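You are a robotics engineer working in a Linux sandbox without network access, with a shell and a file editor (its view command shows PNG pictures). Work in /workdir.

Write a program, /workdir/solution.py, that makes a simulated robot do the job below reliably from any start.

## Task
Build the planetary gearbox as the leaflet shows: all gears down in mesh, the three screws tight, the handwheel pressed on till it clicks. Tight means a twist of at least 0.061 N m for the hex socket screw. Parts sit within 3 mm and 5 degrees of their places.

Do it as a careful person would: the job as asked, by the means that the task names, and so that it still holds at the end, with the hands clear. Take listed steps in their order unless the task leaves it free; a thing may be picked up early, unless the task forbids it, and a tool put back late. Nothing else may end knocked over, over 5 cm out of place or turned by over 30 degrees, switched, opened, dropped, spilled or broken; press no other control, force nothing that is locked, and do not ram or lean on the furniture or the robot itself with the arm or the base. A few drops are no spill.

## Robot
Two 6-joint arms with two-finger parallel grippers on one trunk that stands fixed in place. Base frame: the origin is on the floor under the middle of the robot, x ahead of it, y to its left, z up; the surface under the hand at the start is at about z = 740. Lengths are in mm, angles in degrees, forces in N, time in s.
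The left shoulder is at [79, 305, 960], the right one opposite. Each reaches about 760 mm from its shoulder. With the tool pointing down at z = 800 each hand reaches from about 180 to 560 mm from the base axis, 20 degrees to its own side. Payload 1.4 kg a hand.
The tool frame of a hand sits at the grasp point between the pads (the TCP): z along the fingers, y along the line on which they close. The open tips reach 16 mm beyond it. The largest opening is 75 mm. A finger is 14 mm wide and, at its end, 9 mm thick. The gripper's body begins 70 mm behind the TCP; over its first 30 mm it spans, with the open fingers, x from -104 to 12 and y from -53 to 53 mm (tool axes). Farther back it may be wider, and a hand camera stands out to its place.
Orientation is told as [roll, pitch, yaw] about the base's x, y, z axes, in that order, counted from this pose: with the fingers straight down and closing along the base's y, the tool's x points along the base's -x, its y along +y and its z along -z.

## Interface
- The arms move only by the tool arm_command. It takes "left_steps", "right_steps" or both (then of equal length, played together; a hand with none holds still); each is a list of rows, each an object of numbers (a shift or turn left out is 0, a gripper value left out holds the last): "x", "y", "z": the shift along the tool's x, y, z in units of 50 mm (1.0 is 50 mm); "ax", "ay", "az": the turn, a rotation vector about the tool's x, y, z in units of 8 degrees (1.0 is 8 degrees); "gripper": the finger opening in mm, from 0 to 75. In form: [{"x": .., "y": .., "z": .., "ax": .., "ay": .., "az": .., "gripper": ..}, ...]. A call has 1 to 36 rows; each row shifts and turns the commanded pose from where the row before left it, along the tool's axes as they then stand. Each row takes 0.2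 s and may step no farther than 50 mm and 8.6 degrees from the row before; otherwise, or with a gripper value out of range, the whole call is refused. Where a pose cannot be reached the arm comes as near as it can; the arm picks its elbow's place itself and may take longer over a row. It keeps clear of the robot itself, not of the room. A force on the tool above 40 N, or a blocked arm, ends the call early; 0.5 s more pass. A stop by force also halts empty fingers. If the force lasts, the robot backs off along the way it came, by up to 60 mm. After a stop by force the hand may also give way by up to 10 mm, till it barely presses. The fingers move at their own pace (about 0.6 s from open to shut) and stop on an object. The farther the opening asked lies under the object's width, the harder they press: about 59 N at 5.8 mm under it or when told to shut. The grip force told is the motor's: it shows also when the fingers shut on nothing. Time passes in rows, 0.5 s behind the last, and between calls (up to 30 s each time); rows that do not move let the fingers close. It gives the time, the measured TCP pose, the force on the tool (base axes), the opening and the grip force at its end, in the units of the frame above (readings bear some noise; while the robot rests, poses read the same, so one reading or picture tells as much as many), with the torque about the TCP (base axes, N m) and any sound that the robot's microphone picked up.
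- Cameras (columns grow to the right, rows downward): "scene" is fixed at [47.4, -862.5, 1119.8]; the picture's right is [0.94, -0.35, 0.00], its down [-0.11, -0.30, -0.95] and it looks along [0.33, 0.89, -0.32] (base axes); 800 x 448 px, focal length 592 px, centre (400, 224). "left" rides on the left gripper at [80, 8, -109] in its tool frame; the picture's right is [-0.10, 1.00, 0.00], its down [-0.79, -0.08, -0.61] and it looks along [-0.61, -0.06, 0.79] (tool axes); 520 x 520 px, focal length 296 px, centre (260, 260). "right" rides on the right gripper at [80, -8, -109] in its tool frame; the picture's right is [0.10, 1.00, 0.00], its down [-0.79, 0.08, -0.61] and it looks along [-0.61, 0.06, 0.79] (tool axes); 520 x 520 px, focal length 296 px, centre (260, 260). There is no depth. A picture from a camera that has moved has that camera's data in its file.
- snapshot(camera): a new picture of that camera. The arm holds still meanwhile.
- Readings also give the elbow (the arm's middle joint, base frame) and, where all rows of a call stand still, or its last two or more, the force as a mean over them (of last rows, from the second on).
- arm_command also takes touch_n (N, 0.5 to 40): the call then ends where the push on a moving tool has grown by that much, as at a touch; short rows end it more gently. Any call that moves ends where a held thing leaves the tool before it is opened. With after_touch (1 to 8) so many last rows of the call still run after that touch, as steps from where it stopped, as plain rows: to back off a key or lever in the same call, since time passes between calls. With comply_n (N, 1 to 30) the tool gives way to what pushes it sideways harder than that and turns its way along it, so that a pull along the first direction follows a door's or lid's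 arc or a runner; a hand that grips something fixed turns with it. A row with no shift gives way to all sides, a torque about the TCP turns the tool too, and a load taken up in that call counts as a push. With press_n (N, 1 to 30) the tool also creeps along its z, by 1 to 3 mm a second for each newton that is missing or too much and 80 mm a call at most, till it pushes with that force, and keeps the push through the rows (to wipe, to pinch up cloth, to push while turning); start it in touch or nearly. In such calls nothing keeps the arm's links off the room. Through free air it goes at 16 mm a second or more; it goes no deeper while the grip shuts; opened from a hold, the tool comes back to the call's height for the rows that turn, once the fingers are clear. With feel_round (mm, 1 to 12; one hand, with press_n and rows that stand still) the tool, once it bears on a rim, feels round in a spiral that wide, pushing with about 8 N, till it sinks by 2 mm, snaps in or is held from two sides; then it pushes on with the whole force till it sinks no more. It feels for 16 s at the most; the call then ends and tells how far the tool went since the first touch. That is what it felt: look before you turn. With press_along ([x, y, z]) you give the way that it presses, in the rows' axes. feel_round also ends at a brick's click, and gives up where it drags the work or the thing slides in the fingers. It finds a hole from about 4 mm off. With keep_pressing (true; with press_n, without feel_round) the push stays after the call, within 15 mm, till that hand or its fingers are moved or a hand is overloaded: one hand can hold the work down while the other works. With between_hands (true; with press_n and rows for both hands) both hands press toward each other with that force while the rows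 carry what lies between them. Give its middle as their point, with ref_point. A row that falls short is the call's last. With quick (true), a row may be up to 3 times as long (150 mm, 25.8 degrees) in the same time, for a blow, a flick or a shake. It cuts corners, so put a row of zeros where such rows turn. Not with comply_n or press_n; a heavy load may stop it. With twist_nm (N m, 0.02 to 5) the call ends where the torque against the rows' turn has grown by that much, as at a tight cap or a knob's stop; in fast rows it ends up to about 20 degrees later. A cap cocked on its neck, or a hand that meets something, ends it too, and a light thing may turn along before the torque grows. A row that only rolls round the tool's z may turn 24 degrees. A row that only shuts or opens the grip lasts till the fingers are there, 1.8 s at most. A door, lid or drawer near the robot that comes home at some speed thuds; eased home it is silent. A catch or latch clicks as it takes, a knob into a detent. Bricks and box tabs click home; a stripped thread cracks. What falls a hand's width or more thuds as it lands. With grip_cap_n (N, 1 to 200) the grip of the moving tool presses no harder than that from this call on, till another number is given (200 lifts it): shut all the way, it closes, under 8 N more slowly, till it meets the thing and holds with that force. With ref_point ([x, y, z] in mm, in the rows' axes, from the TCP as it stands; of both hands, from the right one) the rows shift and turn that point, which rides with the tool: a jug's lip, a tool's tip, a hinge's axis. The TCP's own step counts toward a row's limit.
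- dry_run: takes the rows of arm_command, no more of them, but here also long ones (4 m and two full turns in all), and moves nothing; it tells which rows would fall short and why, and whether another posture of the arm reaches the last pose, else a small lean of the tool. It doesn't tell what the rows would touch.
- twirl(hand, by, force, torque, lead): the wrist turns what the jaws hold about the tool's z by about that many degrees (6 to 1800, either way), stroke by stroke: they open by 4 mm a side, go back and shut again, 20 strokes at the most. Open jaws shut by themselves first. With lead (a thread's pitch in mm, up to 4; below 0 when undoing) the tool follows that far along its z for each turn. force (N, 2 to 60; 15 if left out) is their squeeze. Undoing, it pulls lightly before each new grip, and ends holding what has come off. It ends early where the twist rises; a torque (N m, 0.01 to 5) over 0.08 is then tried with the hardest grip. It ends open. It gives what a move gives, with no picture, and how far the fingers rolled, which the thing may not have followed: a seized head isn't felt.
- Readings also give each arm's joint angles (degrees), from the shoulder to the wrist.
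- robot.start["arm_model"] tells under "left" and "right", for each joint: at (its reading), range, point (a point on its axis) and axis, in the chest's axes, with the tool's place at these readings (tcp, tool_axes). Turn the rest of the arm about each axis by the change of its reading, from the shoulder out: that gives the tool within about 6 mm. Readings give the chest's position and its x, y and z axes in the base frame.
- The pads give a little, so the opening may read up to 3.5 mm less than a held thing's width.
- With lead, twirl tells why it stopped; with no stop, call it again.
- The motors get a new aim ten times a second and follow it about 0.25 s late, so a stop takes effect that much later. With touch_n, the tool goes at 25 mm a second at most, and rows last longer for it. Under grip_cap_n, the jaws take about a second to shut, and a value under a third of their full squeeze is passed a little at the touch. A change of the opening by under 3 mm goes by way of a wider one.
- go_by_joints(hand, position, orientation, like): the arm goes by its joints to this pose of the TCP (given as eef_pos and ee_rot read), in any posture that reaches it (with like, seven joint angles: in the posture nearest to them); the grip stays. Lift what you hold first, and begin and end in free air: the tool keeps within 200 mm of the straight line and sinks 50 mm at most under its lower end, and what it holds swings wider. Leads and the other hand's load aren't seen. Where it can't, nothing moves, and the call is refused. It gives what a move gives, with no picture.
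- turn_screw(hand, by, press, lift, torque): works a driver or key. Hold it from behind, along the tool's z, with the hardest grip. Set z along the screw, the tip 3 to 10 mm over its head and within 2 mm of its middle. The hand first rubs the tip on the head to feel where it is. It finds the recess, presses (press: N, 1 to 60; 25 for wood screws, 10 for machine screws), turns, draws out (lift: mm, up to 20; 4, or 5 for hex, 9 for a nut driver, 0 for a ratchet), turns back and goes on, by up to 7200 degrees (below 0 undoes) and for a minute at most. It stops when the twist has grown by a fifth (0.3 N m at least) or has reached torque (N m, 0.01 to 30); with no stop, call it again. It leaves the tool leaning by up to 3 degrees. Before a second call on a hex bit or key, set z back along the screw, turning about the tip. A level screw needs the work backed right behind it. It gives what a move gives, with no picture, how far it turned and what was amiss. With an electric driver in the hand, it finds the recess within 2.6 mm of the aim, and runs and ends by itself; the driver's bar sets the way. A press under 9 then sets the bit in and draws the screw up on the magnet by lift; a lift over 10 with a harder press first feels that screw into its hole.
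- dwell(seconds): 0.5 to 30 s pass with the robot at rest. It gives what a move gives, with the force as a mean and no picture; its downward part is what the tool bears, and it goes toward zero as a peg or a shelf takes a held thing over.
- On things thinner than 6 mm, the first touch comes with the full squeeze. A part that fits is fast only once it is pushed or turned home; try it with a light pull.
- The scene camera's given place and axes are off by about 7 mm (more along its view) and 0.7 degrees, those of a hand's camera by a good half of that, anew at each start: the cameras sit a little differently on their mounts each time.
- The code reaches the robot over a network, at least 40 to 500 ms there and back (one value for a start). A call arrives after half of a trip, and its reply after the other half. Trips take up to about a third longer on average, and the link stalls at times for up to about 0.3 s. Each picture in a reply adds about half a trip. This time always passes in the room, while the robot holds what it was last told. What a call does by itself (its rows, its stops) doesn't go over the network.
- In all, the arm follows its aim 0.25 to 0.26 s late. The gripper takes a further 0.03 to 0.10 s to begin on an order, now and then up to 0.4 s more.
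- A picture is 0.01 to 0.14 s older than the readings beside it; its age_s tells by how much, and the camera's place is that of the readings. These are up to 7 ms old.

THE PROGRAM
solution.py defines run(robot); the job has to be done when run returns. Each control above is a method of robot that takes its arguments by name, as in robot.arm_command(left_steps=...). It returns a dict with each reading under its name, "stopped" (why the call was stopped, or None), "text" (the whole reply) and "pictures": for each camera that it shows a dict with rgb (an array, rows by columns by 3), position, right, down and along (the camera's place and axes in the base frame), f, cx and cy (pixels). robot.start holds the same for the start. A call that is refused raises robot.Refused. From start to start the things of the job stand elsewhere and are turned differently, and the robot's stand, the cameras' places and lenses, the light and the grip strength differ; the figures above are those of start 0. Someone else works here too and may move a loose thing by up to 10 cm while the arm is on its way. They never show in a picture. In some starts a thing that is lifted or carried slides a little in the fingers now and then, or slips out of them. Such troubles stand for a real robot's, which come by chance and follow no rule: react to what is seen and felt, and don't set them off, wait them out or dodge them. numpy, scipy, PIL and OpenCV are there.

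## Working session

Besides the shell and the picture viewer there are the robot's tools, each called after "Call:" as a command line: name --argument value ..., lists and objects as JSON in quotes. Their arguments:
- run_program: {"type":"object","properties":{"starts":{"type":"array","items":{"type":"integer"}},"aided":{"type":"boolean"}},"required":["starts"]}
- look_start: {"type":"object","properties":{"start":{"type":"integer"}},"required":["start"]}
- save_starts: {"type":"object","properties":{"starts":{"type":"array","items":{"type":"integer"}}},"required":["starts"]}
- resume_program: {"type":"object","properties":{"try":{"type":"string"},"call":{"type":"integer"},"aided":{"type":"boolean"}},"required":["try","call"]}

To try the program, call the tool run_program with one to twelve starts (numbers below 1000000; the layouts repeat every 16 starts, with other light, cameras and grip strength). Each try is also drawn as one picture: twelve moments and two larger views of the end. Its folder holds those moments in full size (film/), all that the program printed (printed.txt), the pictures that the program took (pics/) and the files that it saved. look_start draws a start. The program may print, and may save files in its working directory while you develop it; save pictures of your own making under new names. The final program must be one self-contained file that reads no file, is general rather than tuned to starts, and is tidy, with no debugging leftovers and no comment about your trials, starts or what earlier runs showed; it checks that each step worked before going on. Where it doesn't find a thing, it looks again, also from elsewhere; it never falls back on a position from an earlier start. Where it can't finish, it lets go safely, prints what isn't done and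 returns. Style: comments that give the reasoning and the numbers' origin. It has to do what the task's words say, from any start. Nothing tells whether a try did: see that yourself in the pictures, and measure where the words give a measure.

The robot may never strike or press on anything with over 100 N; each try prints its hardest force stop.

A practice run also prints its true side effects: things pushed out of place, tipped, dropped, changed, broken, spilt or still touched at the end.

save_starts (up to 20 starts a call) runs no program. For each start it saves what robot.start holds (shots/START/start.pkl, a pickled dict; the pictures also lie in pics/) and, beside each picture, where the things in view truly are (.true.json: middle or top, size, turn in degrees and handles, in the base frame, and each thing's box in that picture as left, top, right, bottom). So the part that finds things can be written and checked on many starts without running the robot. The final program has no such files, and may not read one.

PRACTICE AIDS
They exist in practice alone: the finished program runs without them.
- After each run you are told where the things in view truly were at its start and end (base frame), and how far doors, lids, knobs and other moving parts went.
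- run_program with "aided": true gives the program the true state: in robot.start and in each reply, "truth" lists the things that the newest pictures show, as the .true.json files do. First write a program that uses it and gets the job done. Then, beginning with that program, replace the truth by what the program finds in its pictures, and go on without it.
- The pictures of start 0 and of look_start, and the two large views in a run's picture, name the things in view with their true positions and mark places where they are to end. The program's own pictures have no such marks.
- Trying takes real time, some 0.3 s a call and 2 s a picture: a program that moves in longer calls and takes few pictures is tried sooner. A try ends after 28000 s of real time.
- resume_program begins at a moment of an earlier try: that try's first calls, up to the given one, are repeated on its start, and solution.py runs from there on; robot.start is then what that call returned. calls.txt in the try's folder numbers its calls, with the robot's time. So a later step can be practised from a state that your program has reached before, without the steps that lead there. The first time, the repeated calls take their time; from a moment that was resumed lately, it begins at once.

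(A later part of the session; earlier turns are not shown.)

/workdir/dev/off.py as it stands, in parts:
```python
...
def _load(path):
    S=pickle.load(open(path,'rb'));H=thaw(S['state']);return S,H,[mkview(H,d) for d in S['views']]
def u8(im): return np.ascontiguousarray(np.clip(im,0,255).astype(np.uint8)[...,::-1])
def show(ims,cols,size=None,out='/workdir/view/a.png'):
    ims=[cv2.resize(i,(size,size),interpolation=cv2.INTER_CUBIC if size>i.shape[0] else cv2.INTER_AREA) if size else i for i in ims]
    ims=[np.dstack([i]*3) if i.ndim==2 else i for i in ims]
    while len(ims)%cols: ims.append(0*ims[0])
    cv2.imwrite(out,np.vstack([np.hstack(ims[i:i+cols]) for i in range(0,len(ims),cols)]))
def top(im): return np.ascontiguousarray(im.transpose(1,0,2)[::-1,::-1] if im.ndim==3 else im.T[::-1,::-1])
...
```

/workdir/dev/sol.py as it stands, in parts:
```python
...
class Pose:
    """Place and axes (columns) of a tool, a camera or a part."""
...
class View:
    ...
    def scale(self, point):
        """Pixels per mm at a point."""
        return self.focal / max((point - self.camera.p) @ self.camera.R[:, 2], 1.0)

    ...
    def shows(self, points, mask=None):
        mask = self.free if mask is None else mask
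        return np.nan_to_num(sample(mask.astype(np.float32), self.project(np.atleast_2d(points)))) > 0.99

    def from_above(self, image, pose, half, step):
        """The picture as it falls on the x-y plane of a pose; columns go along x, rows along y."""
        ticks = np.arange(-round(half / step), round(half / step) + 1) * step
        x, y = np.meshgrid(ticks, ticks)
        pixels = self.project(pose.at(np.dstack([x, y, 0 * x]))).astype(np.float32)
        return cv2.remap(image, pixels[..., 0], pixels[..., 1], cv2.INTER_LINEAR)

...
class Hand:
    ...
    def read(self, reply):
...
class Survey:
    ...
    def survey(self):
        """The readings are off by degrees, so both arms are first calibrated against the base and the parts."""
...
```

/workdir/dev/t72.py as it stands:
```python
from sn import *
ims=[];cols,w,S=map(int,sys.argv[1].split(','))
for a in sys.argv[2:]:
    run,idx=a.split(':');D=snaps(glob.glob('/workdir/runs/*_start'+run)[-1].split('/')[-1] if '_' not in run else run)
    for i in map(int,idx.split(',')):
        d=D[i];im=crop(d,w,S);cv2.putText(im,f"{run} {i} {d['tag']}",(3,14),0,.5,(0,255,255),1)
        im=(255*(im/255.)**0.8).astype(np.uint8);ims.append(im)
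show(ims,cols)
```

```bash
cd /workdir; cat src/30_parts.py
```

```text
# ---------------------------------------------------------------- the parts
# Sizes were measured in close pictures. A part's own frame lies in the middle of its underside;
# its x goes through a tooth (through a gap of the ring, along an arm of the keeper).

def disc(radius, x=0.0, y=0.0):
    return circle(radius, 0, 40)[:, :2] + [x, y]


def box(x0, x1, y0, y1):
    return np.array([[x0, y0], [x1, y0], [x1, y1], [x0, y1]], float)


def toothed(count, flank):
    """Outline of a gear; flank lists (radius, half width) from a tooth's foot to its tip."""
    radii, widths = np.array(flank, float).T
    angles = np.degrees(widths / radii)
    angles = np.concatenate([-angles, angles[::-1]]) + np.arange(count)[:, None] * 360.0 / count
    return polar(np.concatenate([radii, radii[::-1]]), angles)[..., :2].reshape(-1, 2)


def three_arms(length, half_width, hub):
    end = polar(half_width, np.arange(-90, 91, 45.0))[:, :2] + [length - half_width, 0]
    root = np.degrees(np.arcsin(half_width / hub))
    arm = np.vstack([end, polar(hub, np.linspace(root, 120 - root, 3))[:, :2]])
    return np.vstack([arm @ rz(angle)[:2, :2].T for angle in POST_ANGLES])


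def channels(rgb, sigma=0.6):
    return np.moveaxis(blur(rgb, sigma) + 6, -1, 0)


def blue(rgb):
    r, g, b = channels(rgb)
    return np.maximum(b - 0.7 * r - 0.5 * g, 0)


def yellow(rgb):
    r, g, b = channels(rgb)
    return np.maximum(np.minimum(g, 1.8 * r - g) - 1.2 * b, 0) * ramp(g / r, 0.64, 0.74) * ramp(b / g, 0.6, 0.46)


def orange(rgb):
    r, g, b = channels(rgb)
    return np.maximum(r - 0.9 * g - 0.6 * b, 0) * ramp(g / r, 0.8, 0.7) * ramp(b / g, 0.9, 0.75)


def red(rgb):
    r, g, b = channels(rgb)
    return np.maximum(r - 1.2 * g, 0) * ramp(r / g, 1.25, 1.45) * ramp(b / g, 0.65, 0.8)


def white(rgb):
    r, g, b = channels(rgb)
    return np.maximum(np.minimum(r, 3 * b - 2 * r), 0)


def bright(rgb):
    return np.log(channels(rgb, 0.4).mean(0) / 6)


def dark(rgb):
    """How much darker a spot is than what lies round it."""
    r = channels(rgb, 0.4)[0]
    return 1 - r / cv2.morphologyEx(blur(r, 1.0), cv2.MORPH_CLOSE, np.ones((25, 25), np.uint8))


@lru_cache(maxsize=None)
def evened(tint):
    """A tint against its strongest value nearby, which takes out the fingers' shadows."""
    def even(rgb):
        image = tint(rgb).astype(np.float32)
        return image / (blur(cv2.dilate(image, np.ones((9, 9), np.uint8)), 2.2) + 6)
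    return tint if tint in (bright, dark) else even


class Kind:
    """A kind of part: a stack of prisms (bottom, top, outlines, shade of the side, shade of the top)."""

    def __init__(self, name, count, tint, layers, period=0.0, margin=3.0, fine=0.25):
        self.name, self.count, self.tint, self.layers = name, count, tint, layers
        self.period = period            # the turn after which it looks the same; 0 if it is round
        self.margin, self.fine = margin, fine
        self.height = max(layer[1] for layer in layers)
        self.middle = (self.height + min(layer[0] for layer in layers)) / 2
        self.radius = max(np.linalg.norm(np.vstack(layer[2]), axis=1).max() for layer in layers)

    def hull(self, pose, grown=0.0):
        rims = [circle(np.linalg.norm(np.vstack(outlines), axis=1).max() + grown, z, 16)
                for bottom, top, outlines, _, _ in self.layers for z in (0 if bottom == top else bottom, top)]
        return pose.at(np.vstack(rims))

    def solids(self, pose, grown=0.0):
        """Convex solids that together cover the part; the ring and the keeper leave room to look past them."""
        if self.radius < 30:
            return [self.hull(pose, grown)]
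        if self.period < 120:
            pieces = [np.vstack([polar(r, a + np.array([0, 10, 20])) for r in (46 - grown, 57.5 + grown)])
                      for a in range(0, 360, 20)]
        else:
            arm = np.column_stack([box(-5, 54 + grown, -10 - grown, 10 + grown), np.zeros(4)])
            pieces = [arm @ rz(angle).T for angle in POST_ANGLES]
        return [pose.at(np.vstack([piece, piece + UP * self.height])) for piece in pieces]

    def draw(self, eye, yaw, half, step):
        """The part's tops, its sides and its surroundings, as a camera at eye casts them on the plane at mid-height."""
        size = 2 * round(half / step) + 1
        canvas = np.zeros((2 * size, 2 * size, 3), np.uint8)
        slope = flat(eye) / max(eye[2] - self.height, 1.0)
        for bottom, top, outlines, side, face in self.layers:
            outlines = [points @ rz(yaw)[:2, :2].T for points in outlines]
            for z in np.linspace(bottom, top, 1 + int(np.ceil((top - bottom) * slope / max(step, 0.5)))):
                grow = (eye[2] - self.height / 2) / (eye[2] - z)
                cast = [np.rint((((points - eye[:2]) * grow + eye[:2]) * 2 / step + size - 0.5) * 16).astype(np.int32)
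                        for points in outlines]
                cv2.fillPoly(canvas, cast, (int(250 * face), 0, 1) if z == top else (0, int(250 * side), 1), shift=4)
        shades = cv2.resize(canvas[..., :2].astype(np.float32) / 250, (size, size), interpolation=cv2.INTER_AREA)
        support = cv2.distanceTransform(1 - canvas[::2, ::2, 2], cv2.DIST_L2, 3) <= self.margin / step
        return shades, support.astype(np.float32)

    def match(self, view, image, mask, pose, reach, step, yaws, gain=1.0):
        """The best of the poses near this one, by correlation over what is not hidden.

        How bright the sides are against the tops depends on the light: gain is the factor on the
        sides' shade, and the result tells in .gain which one would have fitted best.
        """
        eye = pose.inverse().at(view.camera.p)
        plane = pose @ Pose([0, 0, self.height / 2])
        half = self.radius + self.margin + 1 + self.height / 2 * min(flat(eye) / max(eye[2] - self.height, 1), 3)
        wide = (round(half / step) + round(reach / step) + 1) * step
        patch = view.from_above(image, plane, wide, step)
        seen = (view.from_above(mask, plane, wide, step) > 0.99).astype(np.float32)
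        patch = patch * seen / max(float((patch * seen).max()), 1e-6)

        def total(a, b):
            return cv2.matchTemplate(a, b, cv2.TM_CCORR)
        results = []
        for yaw in yaws:
            faces, support = self.draw(eye, yaw, half, step)
            faces = blur(faces, 0.9 / view.scale(pose.p) / step)
            shades = (faces[..., 0] + gain * faces[..., 1]) * support
            n, both = total(seen, support) + 1e-3, total(patch, shades)
            found, wanted = total(patch, support), total(seen, shades)
            spread = (total(patch * patch, support) - found ** 2 / n) * (total(seen, shades ** 2) - wanted ** 2 / n)
            share = wanted / shades.sum()
            scores = (both - found * wanted / n) / np.sqrt(np.maximum(spread, 0) + (0.004 * n) ** 2) * (share > 0.2)
            column, row, score = peak(scores)
            results.append((score, column, row, share[round(row), round(column)], yaw, faces, support))
        best = int(np.argmax([result[0] for result in results]))
        score, column, row, share, yaw, faces, support = results[best]
        if 0 < best < len(yaws) - 1:
            a, c = results[best - 1][0], results[best + 1][0]
            yaw += (yaws[1] - yaws[0]) * 0.5 * (a - c) / min(a - 2 * score + c, -1e-9)
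        window = np.s_[round(row):round(row) + len(support), round(column):round(column) + len(support)]
        used = seen[window] * support > 0
        tops, sides, _ = np.linalg.lstsq(np.column_stack([faces[used], support[used]]), patch[window][used], rcond=None)[0]
        middle = (len(scores) - 1) / 2
        pose = pose @ Pose([(column - middle) * step, (row - middle) * step, 0], rz(yaw))
        pose.score, pose.share, pose.gain = score, float(share), float(np.clip(sides / max(tops, 1e-3), 0.3, 2.2))
        return pose

    def fit(self, view, pose, reach=6.0, hidden=(), any_yaw=True, coarse=False):
        """The part's pose in a view, sought in the plane of the given one; with .score and visible .share."""
        image, mask = view.tinted(evened(self.tint)), view.free_of(hidden).astype(np.float32)
        step = max(0.8 / view.scale(pose.p), self.radius / 60, reach / 60)
        count = int(np.ceil(np.radians(self.period) * self.radius / max(2 * step, 1.2))) if any_yaw else 0
        count = min(count, 20)
        yaws = np.arange(count) * self.period / count if count > 1 else [0.0]
        pose = self.match(view, image, mask, pose, reach, step, yaws)
        if coarse:
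            return pose
        notch = self.period / count if count > 1 else min(self.period / 6, 3.0)
        for spread in (notch, 0, notch / 2):
            pose = self.match(view, image, mask, pose, max(2 * step, 1.0), self.fine,
                              [-spread, 0, spread] if spread else [0.0], pose.gain)
        return pose

    def fit_by_size(self, view, pose, reach, hidden, any_yaw):
        """Like fit, but up to 15 mm higher or lower too: a large part's size in the picture tells its distance."""
        pose = self.fit(view, pose, reach, hidden, any_yaw)
        for step in (4, 4, 4, 2, 1):
            sight = pose.at([0, 0, self.middle]) - view.camera.p
            others = [self.fit(view, pose.moved(sight * rise / sight[2]), 3, hidden, any_yaw) for rise in (-step, step)]
            pose = max([pose] + others, key=lambda pose: pose.score)
        return pose


def gear(count, flank, end, height, side, more=(), taper=2.5):
    """The layers of a gear. Its teeth taper toward both faces, from this flank to that at the end."""
    between = (np.array(flank) + end) / 2
    levels = (0, taper / 2, taper, height / 2, height - taper, height - taper / 2, height)
    return [(bottom, top, [*map(disc, more[:1] if top <= height / 2 else more[-1:]), toothed(count, shape)], side, 1)
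            for bottom, top, shape in zip(levels, levels[1:], (end, between, flank, flank, between, end))]


PLANET = Kind("planet", 3, blue, gear(18, [(15.1, 1.9), (18, 1.55), (19.2, 0.6)], [(15.1, 1.15), (16.6, 0.45), (18.2, 0.25)],
                                      14, 0.5, (11, 7), 3.3), period=20)
SUN = Kind("sun gear", 1, yellow, gear(12, [(9.4, 1.5), (12, 1.35), (13.6, 0.65)], [(9.4, 1.2), (11.4, 0.6), (12.9, 0.3)], 14, 0.9)
           + [(14, 26, [disc(4.8)], 0.9, 1), (26, 38, [disc(4)], 0.9, 1)], period=30)
RING = Kind("ring gear", 1, orange, gear(48, [(46.4, 2.3), (48, 1.75), (50.5, 0.85)], [(47.1, 2.7), (48.6, 2.4), (50.5, 1.2)],
                                         15, 0.5, (57,)), period=7.5, fine=0.4)
KEEPER = Kind("keeper", 1, white, [
    (0, 8, [three_arms(54, 8, 13.5), disc(5.4)] + [disc(2.75, *polar(30, a)[:2]) for a in POST_ANGLES], 0.5, 1)],
    period=120, fine=0.3)
HANDWHEEL = Kind("handwheel", 1, red, [(0, 13, [disc(16.5)], 0.7, 1), (13, 16, [disc(15.5)], 0.7, 1)])
# A bearing's steel mirrors its surroundings; the dark seal between its rings is what shows steadily.
BEARING = Kind("bearing", 3, bright, [(7, 7, [disc(11), disc(4.2)], 1, 1), (6.6, 6.6, [disc(9.25), disc(6)], 0.2, 0.2)],
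               margin=0, fine=0.2)
SCREW = Kind("screw", 3, dark, [(0, 0.7, [disc(1.6)], 1, 1), (0.7, 1.4, [disc(2.1)], 1, 1), (1.4, 10, [disc(2.5)], 1, 1),
                                (10, 14.5, [disc(4.1)], 1, 1), (14.5, 15, [disc(3.7)], 1, 1)], fine=0.2)
# A screw that has fallen over rests on its head's edge and its tip, which points along x and 11.5 degrees down.
LYING = Kind("lying screw", 0, dark, [
    (max(z - half, 0), z + half, [box(x0, x1, -width, width)], 1, 1)
    for x0, x1, z, radius in ((-7.1, -2.4, 4.6, 4.2), (-2.4, 2, 3.7, 2.5), (2, 6.2, 2.85, 2.5), (6.2, 7.5, 2.3, 1.9))
    for half, width in radius * np.array([[0.97, 0.35], [0.72, 0.72], [0.35, 0.97]])], period=360, fine=0.2)
STOOD_UP = Pose([7.5, 0, 2.2], ry(-78.5))       # the frame of the standing screw in that of the lying one
PARTS = (BEARING, SUN, PLANET, RING, KEEPER, SCREW, HANDWHEEL)

# The board that carries the bearings and the key's holder; its frame lies on the bench under the key.
BOARD_SIDES = (-57, 39, -33, 176)
BOARD_TOP, PEG_SHOULDER, PEG_TOP, HOLDER_TOP, HANDLE_BOTTOM, HANDLE_TOP = 12.0, 18.0, 23.0, 60.0, 108.0, 135.0
PEGS = [(15.0, 55.0 + 46 * k) for k in range(3)]
HANDLE = Kind("key", 1, red, [(0, HANDLE_TOP - HANDLE_BOTTOM, [box(-36, 36, -10, 10)], 0.7, 1)], period=180, fine=1.0)
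BOARD = Kind("board", 1, dark, [
    (0, BOARD_TOP, [box(*BOARD_SIDES)], 1, 0),
    (BOARD_TOP, BOARD_TOP, [disc(2.8, -31, 75 + 38 * k) for k in range(3)], 1, 1),
    (BOARD_TOP, PEG_SHOULDER, [disc(6, *peg) for peg in PEGS], 0.8, 0.8),
    (PEG_SHOULDER, PEG_TOP, [disc(3.5, *peg) for peg in PEGS], 0.8, 0.8),
    (BOARD_TOP, HOLDER_TOP, [disc(10.5)], 0.7, 0.7)], period=360, fine=1.0)


WOOD = np.array([155.0, 135.0, 96.0])       # the bench's colour, as a mean over many cameras and lights


def wood(rgb):
    r, g, b = channels(rgb, 1.0)
    return (b < 0.86 * g) & (b > 0.42 * g) & (g > 0.72 * r) & (g < r)


def wood_gains(views):
    """The factors on a camera's channels that give the bench its usual colour."""
    pixels = np.vstack([view.rgb[wood(view.rgb) * view.free > 0] for view in views] + [[WOOD]])
    return (WOOD / np.median(pixels, 0)).astype(np.float32)


def wood_level(view):
    """How bright the bench is in this picture."""
    return float(np.median(np.append(view.rgb[..., 0][view.tinted(wood) > 0], 150)))


def blobs(mask):
    """Middle, area and longest extent (pixels) of each patch in a mask."""
    _, _, stats, middles = cv2.connectedComponentsWithStats(mask.astype(np.uint8))
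    return zip(middles[1:], stats[1:, 4], stats[1:, 2:4].max(1))


def hunches(view, kind, z):
    """Places where a patch of the right colour and size suggests a part that stands at height z."""
    image = view.tinted(kind.tint) * view.free
    if kind is BEARING:
        r, _, b = channels(view.rgb)
        steel = ((b > 0.8 * r) & (r > 60)).astype(np.uint8)
        mask = cv2.morphologyEx(steel, cv2.MORPH_CLOSE, np.ones((5, 5))) * view.free
    elif kind is SCREW:
        mask = (image > 0.55) & (view.tinted(white) < 60)
    elif kind is KEEPER:
        mask = image > 0.7 * wood_level(view)
    else:
        mask = image > 12
    for middle, area, extent in blobs(mask):
        place = view.locate(middle, z + kind.height / 2)
        size = view.scale(place) * np.hypot(2 * kind.radius, kind.height)
        if 0.4 * size < extent < 1.7 * size and area > 0.03 * size ** 2 and flat(place - view.camera.p) < 620:
            yield Pose([place[0], place[1], z])


def grain(rgb):
    r = channels(rgb, 0.7)[0]
    return np.abs(r / blur(r, 2.0) - 1)


def surroundings(view, kind, pose):
    """The pixels round a part that show wood, and their share of all that lies round it."""
    around = pose.at(np.vstack([circle(kind.radius + gap, 0) for gap in (6, 12)]))
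    pixels = view.project(around[view.shows(around, view.free_of([kind.hull(pose, 2)]))])
    wooden = pixels[sample(view.tinted(wood), pixels) > 0.5]
    return wooden, len(wooden) / max(len(pixels), 9)


def sightings(view, kind, z):
    """The parts of one kind that a view shows, roughly, if they stand at height z."""
    if kind not in view.sighted:
        view.sighted[kind] = []
        for guess in hunches(view, kind, z):
            if kind is HANDLE or surroundings(view, kind, guess)[1] > 0.4:      # the leaflet's drawings are on white
                pose = kind.fit(view, guess, 0.8 * kind.radius + 2, coarse=True)
                if pose.score > (0.52 if kind is SCREW else 0.6) and pose.share > 0.45:     # a screw may be lying
                    weight = (pose.score - 0.5) * pose.share * min(view.scale(pose.p), 1.0)
                    view.sighted[kind].append((view.project(pose.at([0, 0, kind.middle])), pose, weight))
    found = []
    for pixel, first, weight in view.sighted[kind]:         # the calibration may have changed since
        pose = Pose(view.locate(pixel, z + kind.middle) - UP * kind.middle, first.R)
        pose.view, pose.share, pose.weight = view, first.share, weight
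        found.append(pose)
    return found


def agree(poses, within):
    """Merge sightings of the same thing; those that most pictures bear out come first."""
    groups = []
    for pose in sorted(poses, key=lambda pose: -pose.weight):
        group = next((group for group in groups if flat(group[0].p - pose.p) < within), None)
        if group is None:
            groups.append([pose])
        else:
            group.append(pose)
    merged = []
    for group in groups:
        weights = np.array([pose.weight for pose in group])
        pose = Pose(np.average([pose.p for pose in group], 0, weights ** 2), group[0].R)
        pose.weight, pose.group = weights.sum(), group
        merged.append(pose)
    return sorted(merged, key=lambda pose: -pose.weight)


def judge_screw(views, place, hidden, believed=SCREW):
    """Whether a dark spot is more like a standing or a lying screw in all the nearest views: kind and pose."""
    views = [view for view in views if view.shows(SCREW.hull(place), view.free_of(hidden)).mean() > 0.4]
    views = sorted(views, key=lambda view: -view.scale(place.p))[:6]

    def trial(kind, yaw):
        fits = [kind.fit(view, Pose(place.p, rz(yaw)), 7, hidden, any_yaw=False, coarse=True) for view in views]
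        shares = [(fit.share * view.scale(place.p)) ** 2 for fit, view in zip(fits, views)] + [0.03]
        pose = Pose(np.average([fit.p for fit in fits] + [place.p], 0, shares), rz(yaw))
        pose.score = np.average([fit.score for fit in fits] + [0], weights=shares) - 0.04 * (kind is not believed)
        return kind, pose
    options = [trial(LYING, yaw) for yaw in range(0, 360, 24)]
    best = max(options, key=lambda option: option[1].score)[1]
    options += [trial(LYING, best.yaw + step) for step in (-12, -6, 6, 12)] + [trial(SCREW, 0)]
    kind, pose = max(options, key=lambda option: option[1].score)
    # Knots look much like screws, but are less black; so do slots in the plywood of other kits, but it has no grain.
    core = pose.at(circle(2, kind.middle, 8))
    black = np.median([np.nan_to_num(sample(view.tinted(dark), view.project(core))).max() for view in views] or [0])
    grainy = np.median(np.hstack([sample(view.tinted(grain), surroundings(view, kind, pose)[0]) for view in views] + [0]))
    pose.weight = 0.01 + ramp(pose.score, 0.6, 0.95) ** 2 * ramp(black, 0.35, 0.6) * ramp(grainy, 0.003, 0.015)
    note("   judged", kind.name, pose.p, pose.yaw, pose.score, max(o[1].score for o in options if o[0] is not kind), grainy * 100, black, len(views))
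    return kind, pose
```

```bash
cd /workdir/dev; python3 t72.py 6,110,260 182:58,59,60,61,62,63,64,65,66,67,77,78,79,80,81,82,83,84; sed -n 335,366p ../runs/035_start182/log.txt | cut -c1-150 | grep -vE "stock|judged|^ base|^ keeper"
```

```text
 refind lying screw [-0.4 6.0 0.0] -1.28 0.91 1.00 True
   # 56 find
 at grasp [6.0 -0.5 -0.5]
 at grasp [0.1 0.1 0.1]
 shut 7.00 51.90 [-0.0 -0.4 -0.2]
   # 57 held
 held [11.4 1.0 11.5] [-10.2 0.5 0.0] 4.50 0.81 0.58 7.00
   # 58 held
 held [-1.8 0.4 23.5] [-0.3 -0.0 0.0] 0.00 0.87 0.53 6.80
 @ trial [0.9 -1.1 1.4] [-0.3 -0.4 2.4]
   # 59 held
 held [-2.3 -0.2 23.2] [0.6 -0.6 0.0] 0.00 0.70 0.51 6.80
   # 60 hole
 hole [-0.3 -0.3 0.0] 0.42 True
 @ in [-0.4 -1.0 0.0] [-0.6 0.9 3.3]
 @ in [-1.0 1.0 -0.3] [-0.8 2.1 3.0]
 @ on [-0.8 1.4 -0.3] 34.24 [-0.8 2.1 3.0] 
 @ in [-1.5 3.0 -0.1] [0.0 2.2 3.3]
 @ on [-1.0 2.8 -0.1] 34.40 [0.0 2.2 3.3] 
 @ trial [-0.2 0.2 -0.8] [-0.8 0.6 1.4]
   # 61 held
 held [-6.9 0.8 20.5] [5.4 1.1 -0.0] 0.00 0.72 0.47 6.70
   # 62 hole
 hole [-0.5 -0.3 0.0] 0.55 True
 @ in [-0.9 -0.1 -0.1] [0.3 0.3 3.0]
 @ on [-1.4 -1.3 -0.1] 34.43 [0.3 0.3 3.0] 
```

View /workdir/view/a.png

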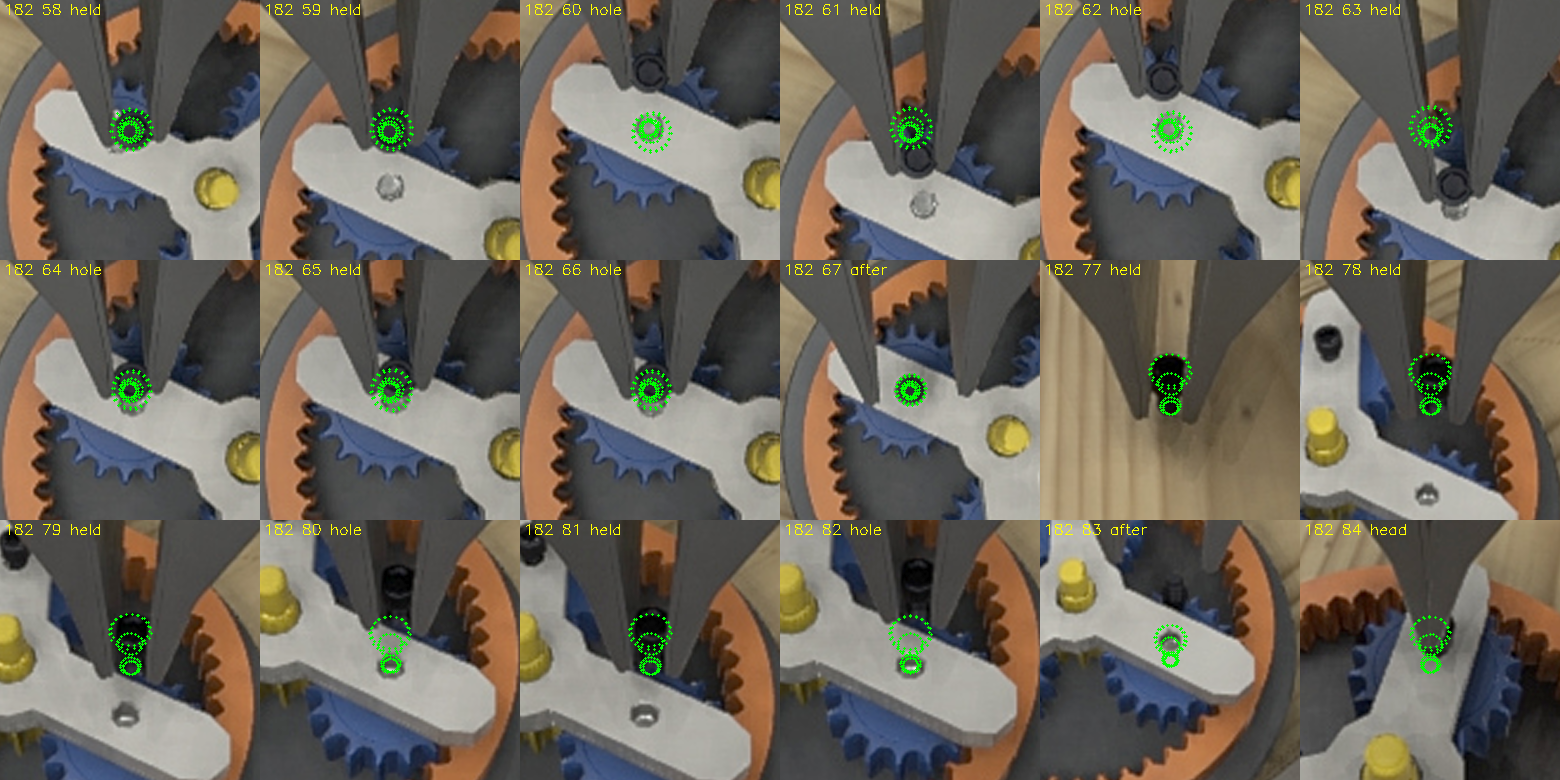

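```bash
cd /workdir; python3 - <<'E'
import glob,re
for f in sorted(glob.glob('runs/03[15]_start*/log.txt')):
    L=open(f).read().split('\n');cur=None;out=[]
    for l in L:
        if l.startswith('== '):
            cur=dict(kind=l[3:8],on=[],f=[],slid=0) if 'screw' in l else None
        if cur is None: continue
        if l.startswith(' @ on'):
            n=re.findall(r'-?\d+\.\d+',l);cur['on'].append(n)
        if l.startswith(' @ in'):
            n=re.findall(r'-?\d+\.\d+',l);cur['f'].append(float(n[-1]))
        if 'SLID' in l: cur['slid']+=1
        if l.startswith(' built screw'):
            n=re.findall(r'-?\d+\.\d+',l);o=cur['on'][-1]
            out.append(f"{cur['kind'][0]}{len(cur['on'])} F{max(cur['f']):.0f} ({o[0]},{o[1]}) z{o[3]} a({n[0]},{n[1]}) s{n[4]}{' S' if cur['slid'] else ''}")
        if l.startswith('!!'): out.append('!!'+l[11:30])
    print(f[5:17],' | '.join(out))
E
```

```text
031_start160 s1 F6 (0.1,0.4) z28.11 a(-0.7,-0.6) s0.96 | !!the screw is not wh | l10 F4 (0.3,-1.5) z30.23 a(-0.4,-0.5) s0.97 | s2 F8 (-1.0,-0.5) z29.41 a(-1.0,-0.7) s0.96
031_start162 s1 F6 (0.9,-0.8) z25.17 a(-0.7,-0.5) s0.94 | s1 F6 (0.1,1.1) z27.69 a(-1.6,-0.4) s0.89 | s1 F7 (-0.4,-0.5) z27.75 a(-1.4,-0.1) s0.95
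031_start163 s4 F6 (-0.5,-0.9) z27.16 a(-1.1,-0.8) s0.96 | s1 F4 (-0.3,-0.4) z27.40 a(-0.8,0.5) s0.96 | s1 F6 (0.1,-0.2) z27.30 a(-0.8,0.6) s0.90
031_start164 s3 F8 (-0.7,0.5) z28.54 a(-0.7,-0.5) s0.89 | s1 F7 (-0.3,0.1) z28.32 a(-0.8,-0.5) s0.93 | s1 F6 (-0.3,-0.4) z28.12 a(-1.1,-0.4) s0.97
031_start165 s8 F6 (-1.6,1.9) z27.55 a(-1.2,0.6) s0.92 | s3 F6 (-1.6,-0.0) z27.99 a(-1.2,-0.3) s0.90 | s1 F5 (-0.2,0.4) z28.08 a(-0.8,-0.4) s0.95
031_start166 l5 F3 (0.9,-0.9) z31.34 a(0.5,-0.6) s0.97 | !!the screw is not wh | l1 F2 (-0.2,-0.4) z31.18 a(0.1,-0.4) s0.98 | s1 F8 (-0.4,-0.5) z28.41 a(-1.0,-0.6) s0.96
031_start167 s1 F4 (-0.6,0.6) z27.74 a(-0.3,0.3) s0.95 | s3 F5 (0.6,-0.4) z27.81 a(-1.2,-1.1) s0.93 | s3 F6 (-1.1,0.0) z27.65 a(-1.8,0.6) s0.85
031_start168 
031_start169 
031_start171 s1 F4 (-0.8,-0.6) z27.63 a(-0.9,0.5) s0.96 | s1 F4 (0.1,0.4) z27.46 a(-1.3,-0.5) s0.95 | s2 F5 (-0.5,0.4) z27.26 a(-0.4,0.2) s0.96
031_start172 s1 F4 (0.7,-0.7) z27.26 a(-0.4,-0.1) s0.97 | s5 F6 (1.9,-0.7) z27.50 a(-1.8,0.0) s0.94 | s1 F2 (-0.1,1.0) z26.78 a(-1.2,0.1) s0.97
031_start173 s1 F6 (-1.1,1.2) z27.79 a(-1.3,-0.6) s0.94 | !!the screw did not g | s1 F6 (-0.7,0.4) z27.43 a(-1.1,-0.5) s0.96 | s1 F5 (-1.5,0.6) z27.48 a(-1.6,-0.4) s0.97
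035_start176 s1 F6 (-0.7,-0.4) z27.46 a(-0.4,0.0) s0.93 | s1 F5 (0.0,0.4) z27.57 a(-0.8,-0.0) s0.93 | s1 F6 (0.7,1.1) z28.17 a(-1.1,-0.7) s0.93
035_start177 s1 F5 (0.2,0.0) z28.19 a(-0.5,-0.2) s0.89 | s1 F5 (0.8,0.1) z27.90 a(-0.6,-0.4) s0.94 | s1 F6 (0.2,0.1) z27.96 a(-1.1,-0.0) s0.90
035_start178 s1 F4 (0.6,0.2) z27.39 a(-0.5,-0.4) s0.96 | s1 F5 (-0.2,-0.1) z27.88 a(-0.5,-0.3) s0.91 | s1 F6 (0.1,-0.7) z27.55 a(-1.4,0.1) s0.92
035_start180 s1 F8 (-0.0,0.7) z28.75 a(-0.9,-0.5) s0.89 | s1 F7 (0.3,0.8) z28.16 a(-1.1,-0.4) s0.91 | s1 F8 (-0.7,-0.4) z28.42 a(-1.9,-0.3) s0.91
035_start182 l9 F4 (-1.7,-0.3) z28.56 a(0.3,-1.0) s0.96 S | s1 F7 (0.2,0.3) z28.41 a(-1.3,-0.6) s0.93 | s3 F11 (-3.7,-0.3) z31.46 a(-4.3,-0.4) s0.74 S | !!the lying screw is  | !!the lying screw is  | !!the lying screw is  | !!a screw was not fou | !!a screw was not fou
035_start184 s1 F10 (-0.4,-0.5) z28.51 a(-0.6,-0.2) s0.94 | s1 F11 (-0.1,-0.1) z28.52 a(-0.5,-0.2) s0.93 | s2 F10 (0.5,-1.2) z28.52 a(-1.3,-0.1) s0.95
035_start185 s1 F5 (-0.5,0.3) z27.22 a(-1.4,-0.3) s0.90 | s1 F4 (0.8,0.3) z27.81 a(-0.7,-0.4) s0.94 | s1 F6 (-0.0,0.0) z27.50 a(-0.4,-0.3) s0.96
035_start187 s2 F6 (0.7,-0.6) z27.38 a(-1.3,0.1) s0.85 | s1 F5 (-1.9,0.1) z27.26 a(0.1,-1.0) s0.88 | s3 F4 (-0.4,-1.3) z26.54 a(-1.8,1.0) s0.97
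035_start188 
035_start189 s1 F5 (0.2,0.1) z28.02 a(-1.0,-0.4) s0.91 | !!the screw is not in | !!the screw did not g | l6 F3 (1.8,-1.1) z30.32 a(-0.4,0.4) s0.98 S | s1 F6 (0.0,-0.1) z27.09 a(-0.5,-0.3) s0.92
035_start190 s1 F6 (-0.6,0.9) z28.14 a(-1.0,-0.4) s0.87 | s1 F6 (-0.4,-0.0) z27.97 a(-1.1,-0.5) s0.89 | s1 F7 (-0.3,-0.1) z27.95 a(-1.3,-0.2) s0.88
035_start201 s1 F4 (-1.4,0.5) z27.19 a(-1.7,-0.3) s0.91 | s1 F4 (0.6,0.2) z27.30 a(-0.9,-0.5) s0.91 | s1 F5 (-0.2,-0.4) z27.55 a(-0.2,-0.3) s0.95
```

```bash
cd /workdir/dev; ls ../runs/035_start188; cat > t101.py <<'E'
from off import *
p=sorted(glob.glob('/workdir/runs/035_start188/look*.pkl'))[0]
ims=[]
for path in ['/workdir/runs/035_start188/survey.pkl',p]:
    S,H,V=_load(path) if 0 else __import__('off')._load(path)
    c=np.array([512,-130,759.])
    W=sorted([v for v in V if v.shows(c)[0]],key=lambda v:-v.scale(c))[:6]
    for v in W:
        im=v.from_above(u8(v.rgb),Pose(c),90,0.7);im=np.ascontiguousarray(top(im))
        cv2.putText(im,f"{v.scale(c):.2f}",(3,14),0,.5,(0,255,255),1);ims.append(im)
show(ims,6)
E
python3 t101.py
```

```text
calls.txt
film
film.png
log.txt
look240.pkl
look322.pkl
look404.pkl
look486.pkl
look568.pkl
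pics
printed.txt
snaps.pkl
solution.py
survey.pkl
```

View /workdir/view/a.png

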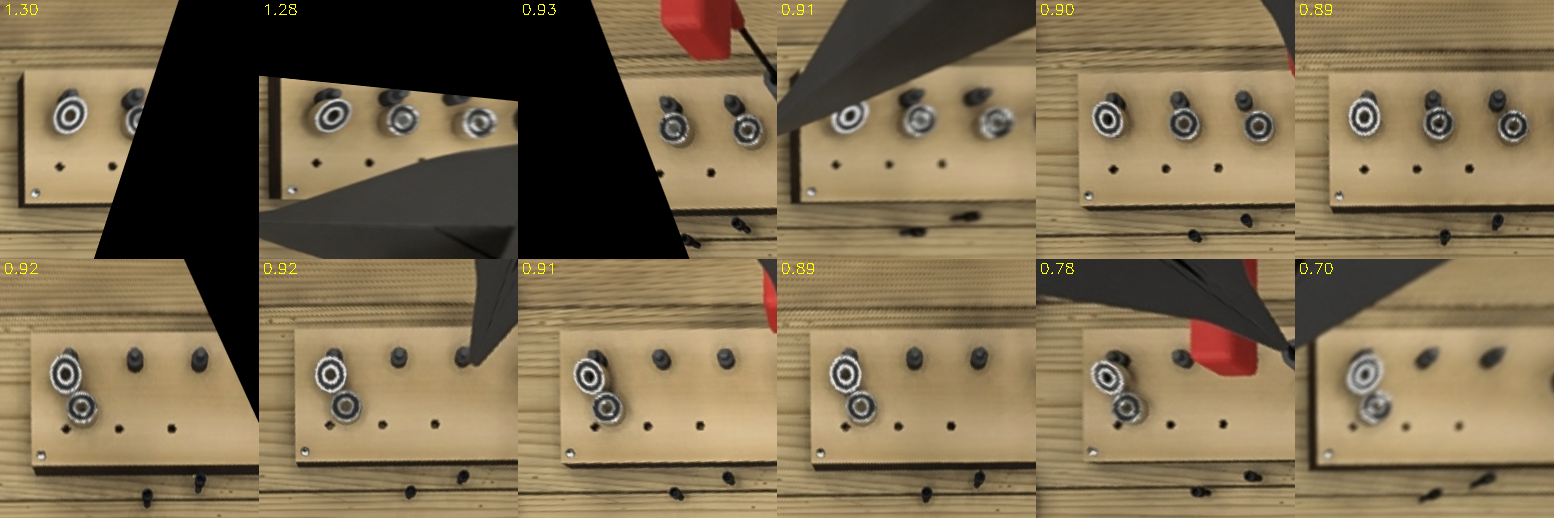

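```bash
cd /workdir; cat src/40_hand.py
```

```text
# ---------------------------------------------------------------- the arms
# Friction makes each joint stop short of its command (degrees, measured from the readings).
TRAIL_DOWN = np.array([0.35, 0.65, 0.35, -0.35, 0.0, 0.0])       # on a straight way down
TRAIL_UP = np.array([0.0, -0.8, -0.85, 0.6, 0.0, 0.0])
FRICTION = np.array([0.35, 0.72, 0.6, 0.47, 0.4, 0.4])           # half the difference between the two
SAG = np.array([0.0, -0.07, -0.25, 0.12, 0.0, 0.0])              # their mean
SWING_BACK = 1.0                # the first joint comes from this far aside, so that it always trails the same way
SWING_PLAY = 0.17               # its gear's play to either side, which the readings do not show
PUSH = 4.0                      # N; enough to seat a part, and to keep the loose base from sliding
STIFFNESS = np.array([40.0, 40.0, 40.0, 10.0, 10.0, 10.0])      # N m per radian, from pressing on the bench
# The robot keeps the corners of the gripper's body and of its camera ahead of these x (found by dry runs).
BODY_CORNERS = np.array([[x, y, z] for x in (12, -104) for y in (-53, 53) for z in (-70, -100)] + [[96, 0, -122]], float)
BODY_LIMITS = np.array([174.0] * 8 + [112.0])
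STAND_FRONT, STAND_TOP = 172.0, 879.0       # lower down, the stand reaches farther out toward the camera


class Hand:
    """One arm. Poses given to and by it are true ones: the readings, corrected by the calibration."""

    def __init__(self, robot, name):
        self.robot, self.name = robot, name
        self.side = 1 if name == "right" else -1
        self.offsets, self.mount = np.zeros(6), camera_mount(self.side)
        self.fingers, self.sightings = None, []
        self.gains = np.ones(3, np.float32)     # they take out its camera's colour cast
        self.thing = self.hold = None       # the part that it holds, and the tool's pose in that part's frame
        self.first_hold = None              # that pose as the first picture showed it
        self.q, self.play, self.heard = None, 0.0, ""
        self.read(robot.start)
        self.aim = self.q.copy()            # the commanded joint angles
        self.trail = TRAIL_DOWN             # how far they lay beyond the readings after the last way down
        self.touching = False

    def read(self, reply):
        self.reply = reply
        axes = Rotation.from_euler("xyz", reply[self.name + "_ee_rot"], degrees=True).as_matrix() @ DOWN
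        q = inverse(Pose(reply[self.name + "_eef_pos"], axes), self.side)
        if q is None:
            q = np.delete(reply[self.name + "_joint angles"], 2)
        if self.q is not None:
            self.play = np.clip(q[0] - self.q[0], -SWING_PLAY, SWING_PLAY)
        q[0] -= self.play
        self.q = q
        self.opening = reply[self.name + "_opening"]
        self.force = np.array(reply[self.name + "_force"])
        self.heard += str(reply.get("heard") or "")
        note("  heard", reply["heard"]) if reply.get("heard") else 0
        return reply

    def true_pose(self, q):
        return forward(q + self.offsets, self.side)

    @property
    def pose(self):
        return self.true_pose(self.q)

    @property
    def part(self):
        """The pose of the held part."""
        return self.pose @ self.hold.inverse()

    def load(self, tool):
        """Solids that cover the held part, if any, with the tool at this pose."""
        return [] if self.thing is None else self.thing.kind.solids(tool @ self.hold.inverse(), 1)

    def holds(self):
        """Whether the part is still there; the pads give by up to 3.5 mm."""
        return self.opening > GRIPS[self.thing.kind].width - 4.5

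    def felt_at(self, z):
        """The held part's underside is truly at height z. Pictures only fix its line of sight, so it lies on that."""
        sight = self.part.p - (self.pose @ self.mount).p
        self.hold = self.first_hold = self.part.moved(sight * (z - self.part.p[2]) / sight[2]).inverse() @ self.pose

    def joints(self, pose):
        """The readings at which the tool truly has this pose, or None."""
        q = inverse(pose, self.side)
        return None if q is None else q - self.offsets

    def spare(self, pose, push=0.0):
        """How far a pose is from being out of reach: degrees of a joint, or half the mm to the robot's stand.

        The robot judges the commanded pose, which lies well beyond the true one while the hand pushes down.
        """
        q = self.joints(pose)
        if q is None:
            return -90.0
        pushing = push and pose.p[0] < 330
        corners = forward(q + TRAIL_DOWN + self.thrust(q, push) if pushing else q, self.side).at(BODY_CORNERS)
        gaps = [*(corners[:, 0] - BODY_LIMITS), max(corners[-1, 0] - STAND_FRONT, corners[-1, 2] - STAND_TOP)]
        return min(leeway(q), float(min(gaps)) / 2)

    def outward(self, place):
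        """The yaw at which the camera lies between this place and the arm's first axis."""
        return heading(place - shoulder(self.side))

    def look(self):
        return View(self, self.robot.snapshot(camera=self.name)["pictures"][self.name])

    def send(self, aims, grip=None, **options):
        """Command these joint angles one row each, in as many calls as it takes."""
        for first in range(0, len(aims), 36):
            rows, before, last = [], self.aim, forward(self.aim, self.side)
            for aim in aims[first:first + 36]:
                pose = forward(aim, self.side)
                shift, turned = last.R.T @ (pose.p - last.p) / 50, turn_vector(last.R.T @ pose.R) / 8
                rows.append(dict(zip(("x", "y", "z", "ax", "ay", "az"), map(float, [*shift, *turned]))))
                if grip is not None:
                    rows[-1]["gripper"] = float(grip)
                last, self.aim = pose, np.array(aim)
            try:
                reply = self.read(self.robot.arm_command(**{self.name + "_steps": rows}, **options))
            except self.robot.Refused as refusal:
                self.aim = before
                raise Trouble(f"the robot refused a move ({refusal})") from refusal
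            if reply["stopped"] or "short" in reply["text"]:
                self.aim = self.q.copy()        # the robot has set its commanded pose to the measured one
                note("  cut", reply["stopped"], [line[:200] for line in reply["text"].split("\n") if "short" in line]) if not (reply["stopped"] and "twist_nm" in options) else 0
                if reply["stopped"] and "twist_nm" not in options:
                    raise Trouble(reply["stopped"])
                break
        return reply

    def jump(self, aim):
        """Command joint angles outright; rows only add to the last command, so their errors pile up."""
        pose = forward(aim, self.side)
        angles = Rotation.from_matrix(pose.R @ DOWN).as_euler("xyz", degrees=True)
        try:
            self.read(self.robot.go_by_joints(hand=self.name, position=pose.p.tolist(), orientation=angles.tolist(),
                                              like=np.insert(aim, 2, 0).tolist()))
            self.aim = np.array(aim)
        except self.robot.Refused:
            note("jump refused", aim)
            self.send(self.rows_to(self.aim, aim, 15.0))

    def rows_to(self, start, goal, step):
        """Joint angles on the way from one set to another, at most step mm and 8 degrees apart."""
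        a, b = forward(start, self.side), forward(goal, self.side)
        way = [forward(start + (goal - start) * share, self.side) for share in np.linspace(0, 1, 9)]
        length = 8 * max(np.linalg.norm(u.p - v.p) for u, v in zip(way, way[1:]))
        angle = 8 * max(np.linalg.norm(turn_vector(u.R.T @ v.R)) for u, v in zip(way, way[1:]))
        count = int(np.ceil(max(length / step, angle / 8, 1)))
        aims = []
        for share in np.arange(1, count + 1) / count:
            q = start + (goal - start) * share
            pose = forward(q, self.side)
            # Joint space never leaves the reach; short ways are made straight, long ones level.
            straight = a.p + (b.p - a.p) * share
            place = straight if flat(b.p - a.p) < 60 else np.append(pose.p[:2], straight[2])
            better = inverse(Pose(place, pose.R), self.side)
            aims.append(better if leeway(better) > 0 else q)
        return aims

    def go(self, *poses, step=30.0, grip=None, rest=1):
        """Move through these poses; friction leaves the tool up to about 8 mm short."""
        aims = [self.aim]
        for pose in poses:
            goal = self.joints(pose)
            if leeway(goal) < -2:
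                raise Trouble("a place is out of reach")
            aims += self.rows_to(aims[-1], np.clip(goal, LOWEST, HIGHEST), step)
        return self.send(aims[1:] + [aims[-1]] * rest, grip)

    def set_grip(self, opening, **options):
        return self.send([self.aim], opening, **options)

    def toward(self, q, place):
        """Joint angles like q, but with the TCP at this place; the last two joints and the pitch are kept."""
        ways = np.array([[0, 0, 0, 0, 0, 0], [1, 0, 0, 0, 0, 0], [0, 1, 0, -1, 0, 0], [0, 0, 1, -1, 0, 0]], float)
        for _ in range(5):
            places = self.true_pose(q + 0.01 * ways).p
            slopes = (places[1:] - places[0]).T * 100
            q = q + np.clip(np.linalg.lstsq(slopes, place - places[0], rcond=0.02)[0], -15, 15) @ ways[1:]
        return q

    def lifted(self, q, height):
        return self.toward(q, self.true_pose(q).p + UP * height)

    def descend(self, goal, beyond=0.0, height=32.0):
        """Come straight down to a pose, and go on beyond it unless something is in the way.

        The joints stick and slip in short moves. Only on a long, steady way down do they trail by the
        same amount each time, so each correction is made by going up and coming down again.
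        """
        wanted = self.joints(goal)
        if leeway(wanted) < 0:
            raise Trouble("a place is out of reach")
        if self.touching or self.pose.p[2] < goal.p[2] + 5:
            self.rise(goal.p[2] + height / 2 - self.pose.p[2])
        aim = self.lifted(wanted, height) - [SWING_BACK, 0, 0, 0, 0, 0]
        aim[1] = min(aim[1], wanted[1] - 3 * FRICTION[1])       # far out, the shoulder would turn too little to slip
        for joint in (4, 5):
            error = wanted[joint] - self.q[joint]
            aim[joint] = wanted[joint] + np.sign(error) * FRICTION[joint] if abs(error) > 0.4 else self.q[joint]
        self.jump(aim)
        # What the wrist's last joints still lack is made up for by the others.
        wanted[4:] = self.q[4:]
        wanted = self.toward(wanted, goal.p)
        heights = np.linspace(height, -beyond, 1 + int(np.ceil((height + beyond) / 3.5)))[1:]
        aims = [self.lifted(wanted, z) + self.trail for z in heights]
        self.send(aims + aims[-1:])
        self.touching = beyond > 0
        if not self.touching and self.pose.p[2] < goal.p[2] + 4:
            self.trail = self.trail + 0.6 * (self.aim - self.q - self.trail) * [1, 1, 1, 1, 0, 0]
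            self.trail = TRAIL_DOWN + np.clip(self.trail - TRAIL_DOWN, -0.6, 0.6)

    def thrust(self, q, force):
        """How far the command must lie beyond these joint angles to push straight down with this force."""
        levers = (self.true_pose(q).p[2] - self.true_pose(q + 0.01 * np.eye(6)).p[:, 2]) / np.radians(0.01) / 1000
        return np.degrees(force * levers / STIFFNESS)

    def press(self, depth, force):
        """Go on straight down by this depth from where the tool stands, and push there."""
        wanted = self.lifted(self.q, -depth)
        aims = self.rows_to(self.aim, wanted + self.trail + self.thrust(wanted, force), 4.0)
        self.touching = True
        return self.send(aims + aims[-1:])

    def follow(self, poses, push, **options):
        """Move through close poses with each joint's friction made up for, and push down meanwhile."""
        aims, last = [self.aim], self.q
        for pose in poses:
            q = self.joints(pose)
            if q is None:
                raise Trouble("a place is out of reach")
            lead = FRICTION * np.clip((q - last) / 0.15, -1, 1)
            aims += self.rows_to(aims[-1], q + SAG + lead + self.thrust(q, push), 20.0)
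            last = q
        self.touching = True
        return self.send(aims[1:], **options)

    def swivel(self, centre, angles, push, **options):
        """Turn the tool about the upright through a point, by each of these angles from where it stands."""
        hold = Pose(centre).inverse() @ self.pose
        return self.follow([Pose(centre, rz(angle)) @ hold for angle in angles], push, **options)

    def rise(self, height, step=10.0, grip=None):
        """Go straight up from where the tool stands."""
        level = self.q + TRAIL_UP + [self.play, 0, 0, 0, 0, 0]
        aims = self.rows_to(self.aim, level, 15.0)
        self.touching = False
        return self.send(aims + self.rows_to(level, self.lifted(level, max(height, 1)), step), grip)

    @property
    def twist(self):
        """The torque (N m) with which the work resists a clockwise turn; the wrist's friction is in it."""
        return float(self.reply[self.name + "_moment"][2])

    def ease(self):
        """Take the push off, without moving."""
        aim = self.q + 0.5 * self.trail
        return self.send(self.rows_to(self.aim, aim, 10.0))
```

```bash
cd /workdir; python3 - <<'E'
import glob,re
for f in sorted(glob.glob('runs/03[15]_start*/log.txt')):
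    L=open(f).read().split('\n');cur=None;out=[];k=0;idx=''
    for l in L:
        if l.startswith('== '):
            cur=l[3:4] if 'screw' in l else None;k=0
        if cur is None: continue
        if l.startswith('   #'): idx=l.split()[1]
        if l.startswith(' held'):
            n=[float(x) for x in re.findall(r'-?\d+\.\d+',l)];k+=1
            if k>1 and (abs(n[3])>1.5 or abs(n[4])>2 or n[7]<0.7): out.append(f"{cur}{k}#{idx}({n[3]},{n[4]}) {n[7]}/{n[8]}")
    if out: print(f[5:17],' | '.join(out))
E
grep -nE "^(==|!!)" runs/035_start189/log.txt | cut -c1-120 | sed -n 10,24p
```

```text
031_start164 s4#67(-0.3,2.6) 0.88/0.54
031_start165 s3#73(0.9,-2.9) 0.82/0.35 | s4#75(-0.4,3.2) 0.91/0.45
031_start166 l3#63(0.3,-0.5) 0.63/0.49 | l3#74(0.1,0.4) 0.65/0.5
031_start173 s3#57(-0.7,2.1) 0.9/0.55
035_start182 l4#61(5.4,1.1) 0.72/0.47 | l5#63(6.0,2.8) 0.57/0.21 | l6#65(-8.3,0.5) 0.7/0.59
035_start189 l8#94(-2.6,0.4) 0.82/0.48 | l4#102(0.0,0.1) 0.68/0.42
325:== keeper [500.2 16.1 740.0] relay left 21 0.05 0.52 4.65 0.75 t 615.30
338:== keeper [309.5 75.1 740.0] direct right 0 0.17 0.52 0.68 0.01 t 665.10
367:== screw [331.2 -18.3 740.0] direct right 0 0.00 0.00 0.00 0.00 t 754.30
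397:== screw [492.4 -109.0 740.0] direct right 0 0.12 0.00 0.12 0.12 t 801.90
407:!! trouble the screw is not in the fingers
427:== lying screw [551.4 -97.8 740.0] relay right 21 0.00 0.82 inf 0.71 t 887.50
445:== lying screw [292.1 -209.6 740.0] direct left 48 0.02 0.82 1.29 0.34 t 955.60
524:!! trouble the screw did not go down
550:== lying screw [314.6 12.6 740.0] direct left 48 0.01 0.82 1.28 0.01 t 1189.00
605:== screw [495.7 -73.3 740.0] direct right 0 0.31 0.00 0.31 0.08 t 1317.80
635:== tighten right 7 217 t 1375.70
721:== tighten right 7 217 t 1642.60
791:== tighten right 0 203 t 1890.30
878:== handwheel [278.8 -306.6 740.0] direct right 0 0.04 0.56 0.60 0.04 t 2166.30
```

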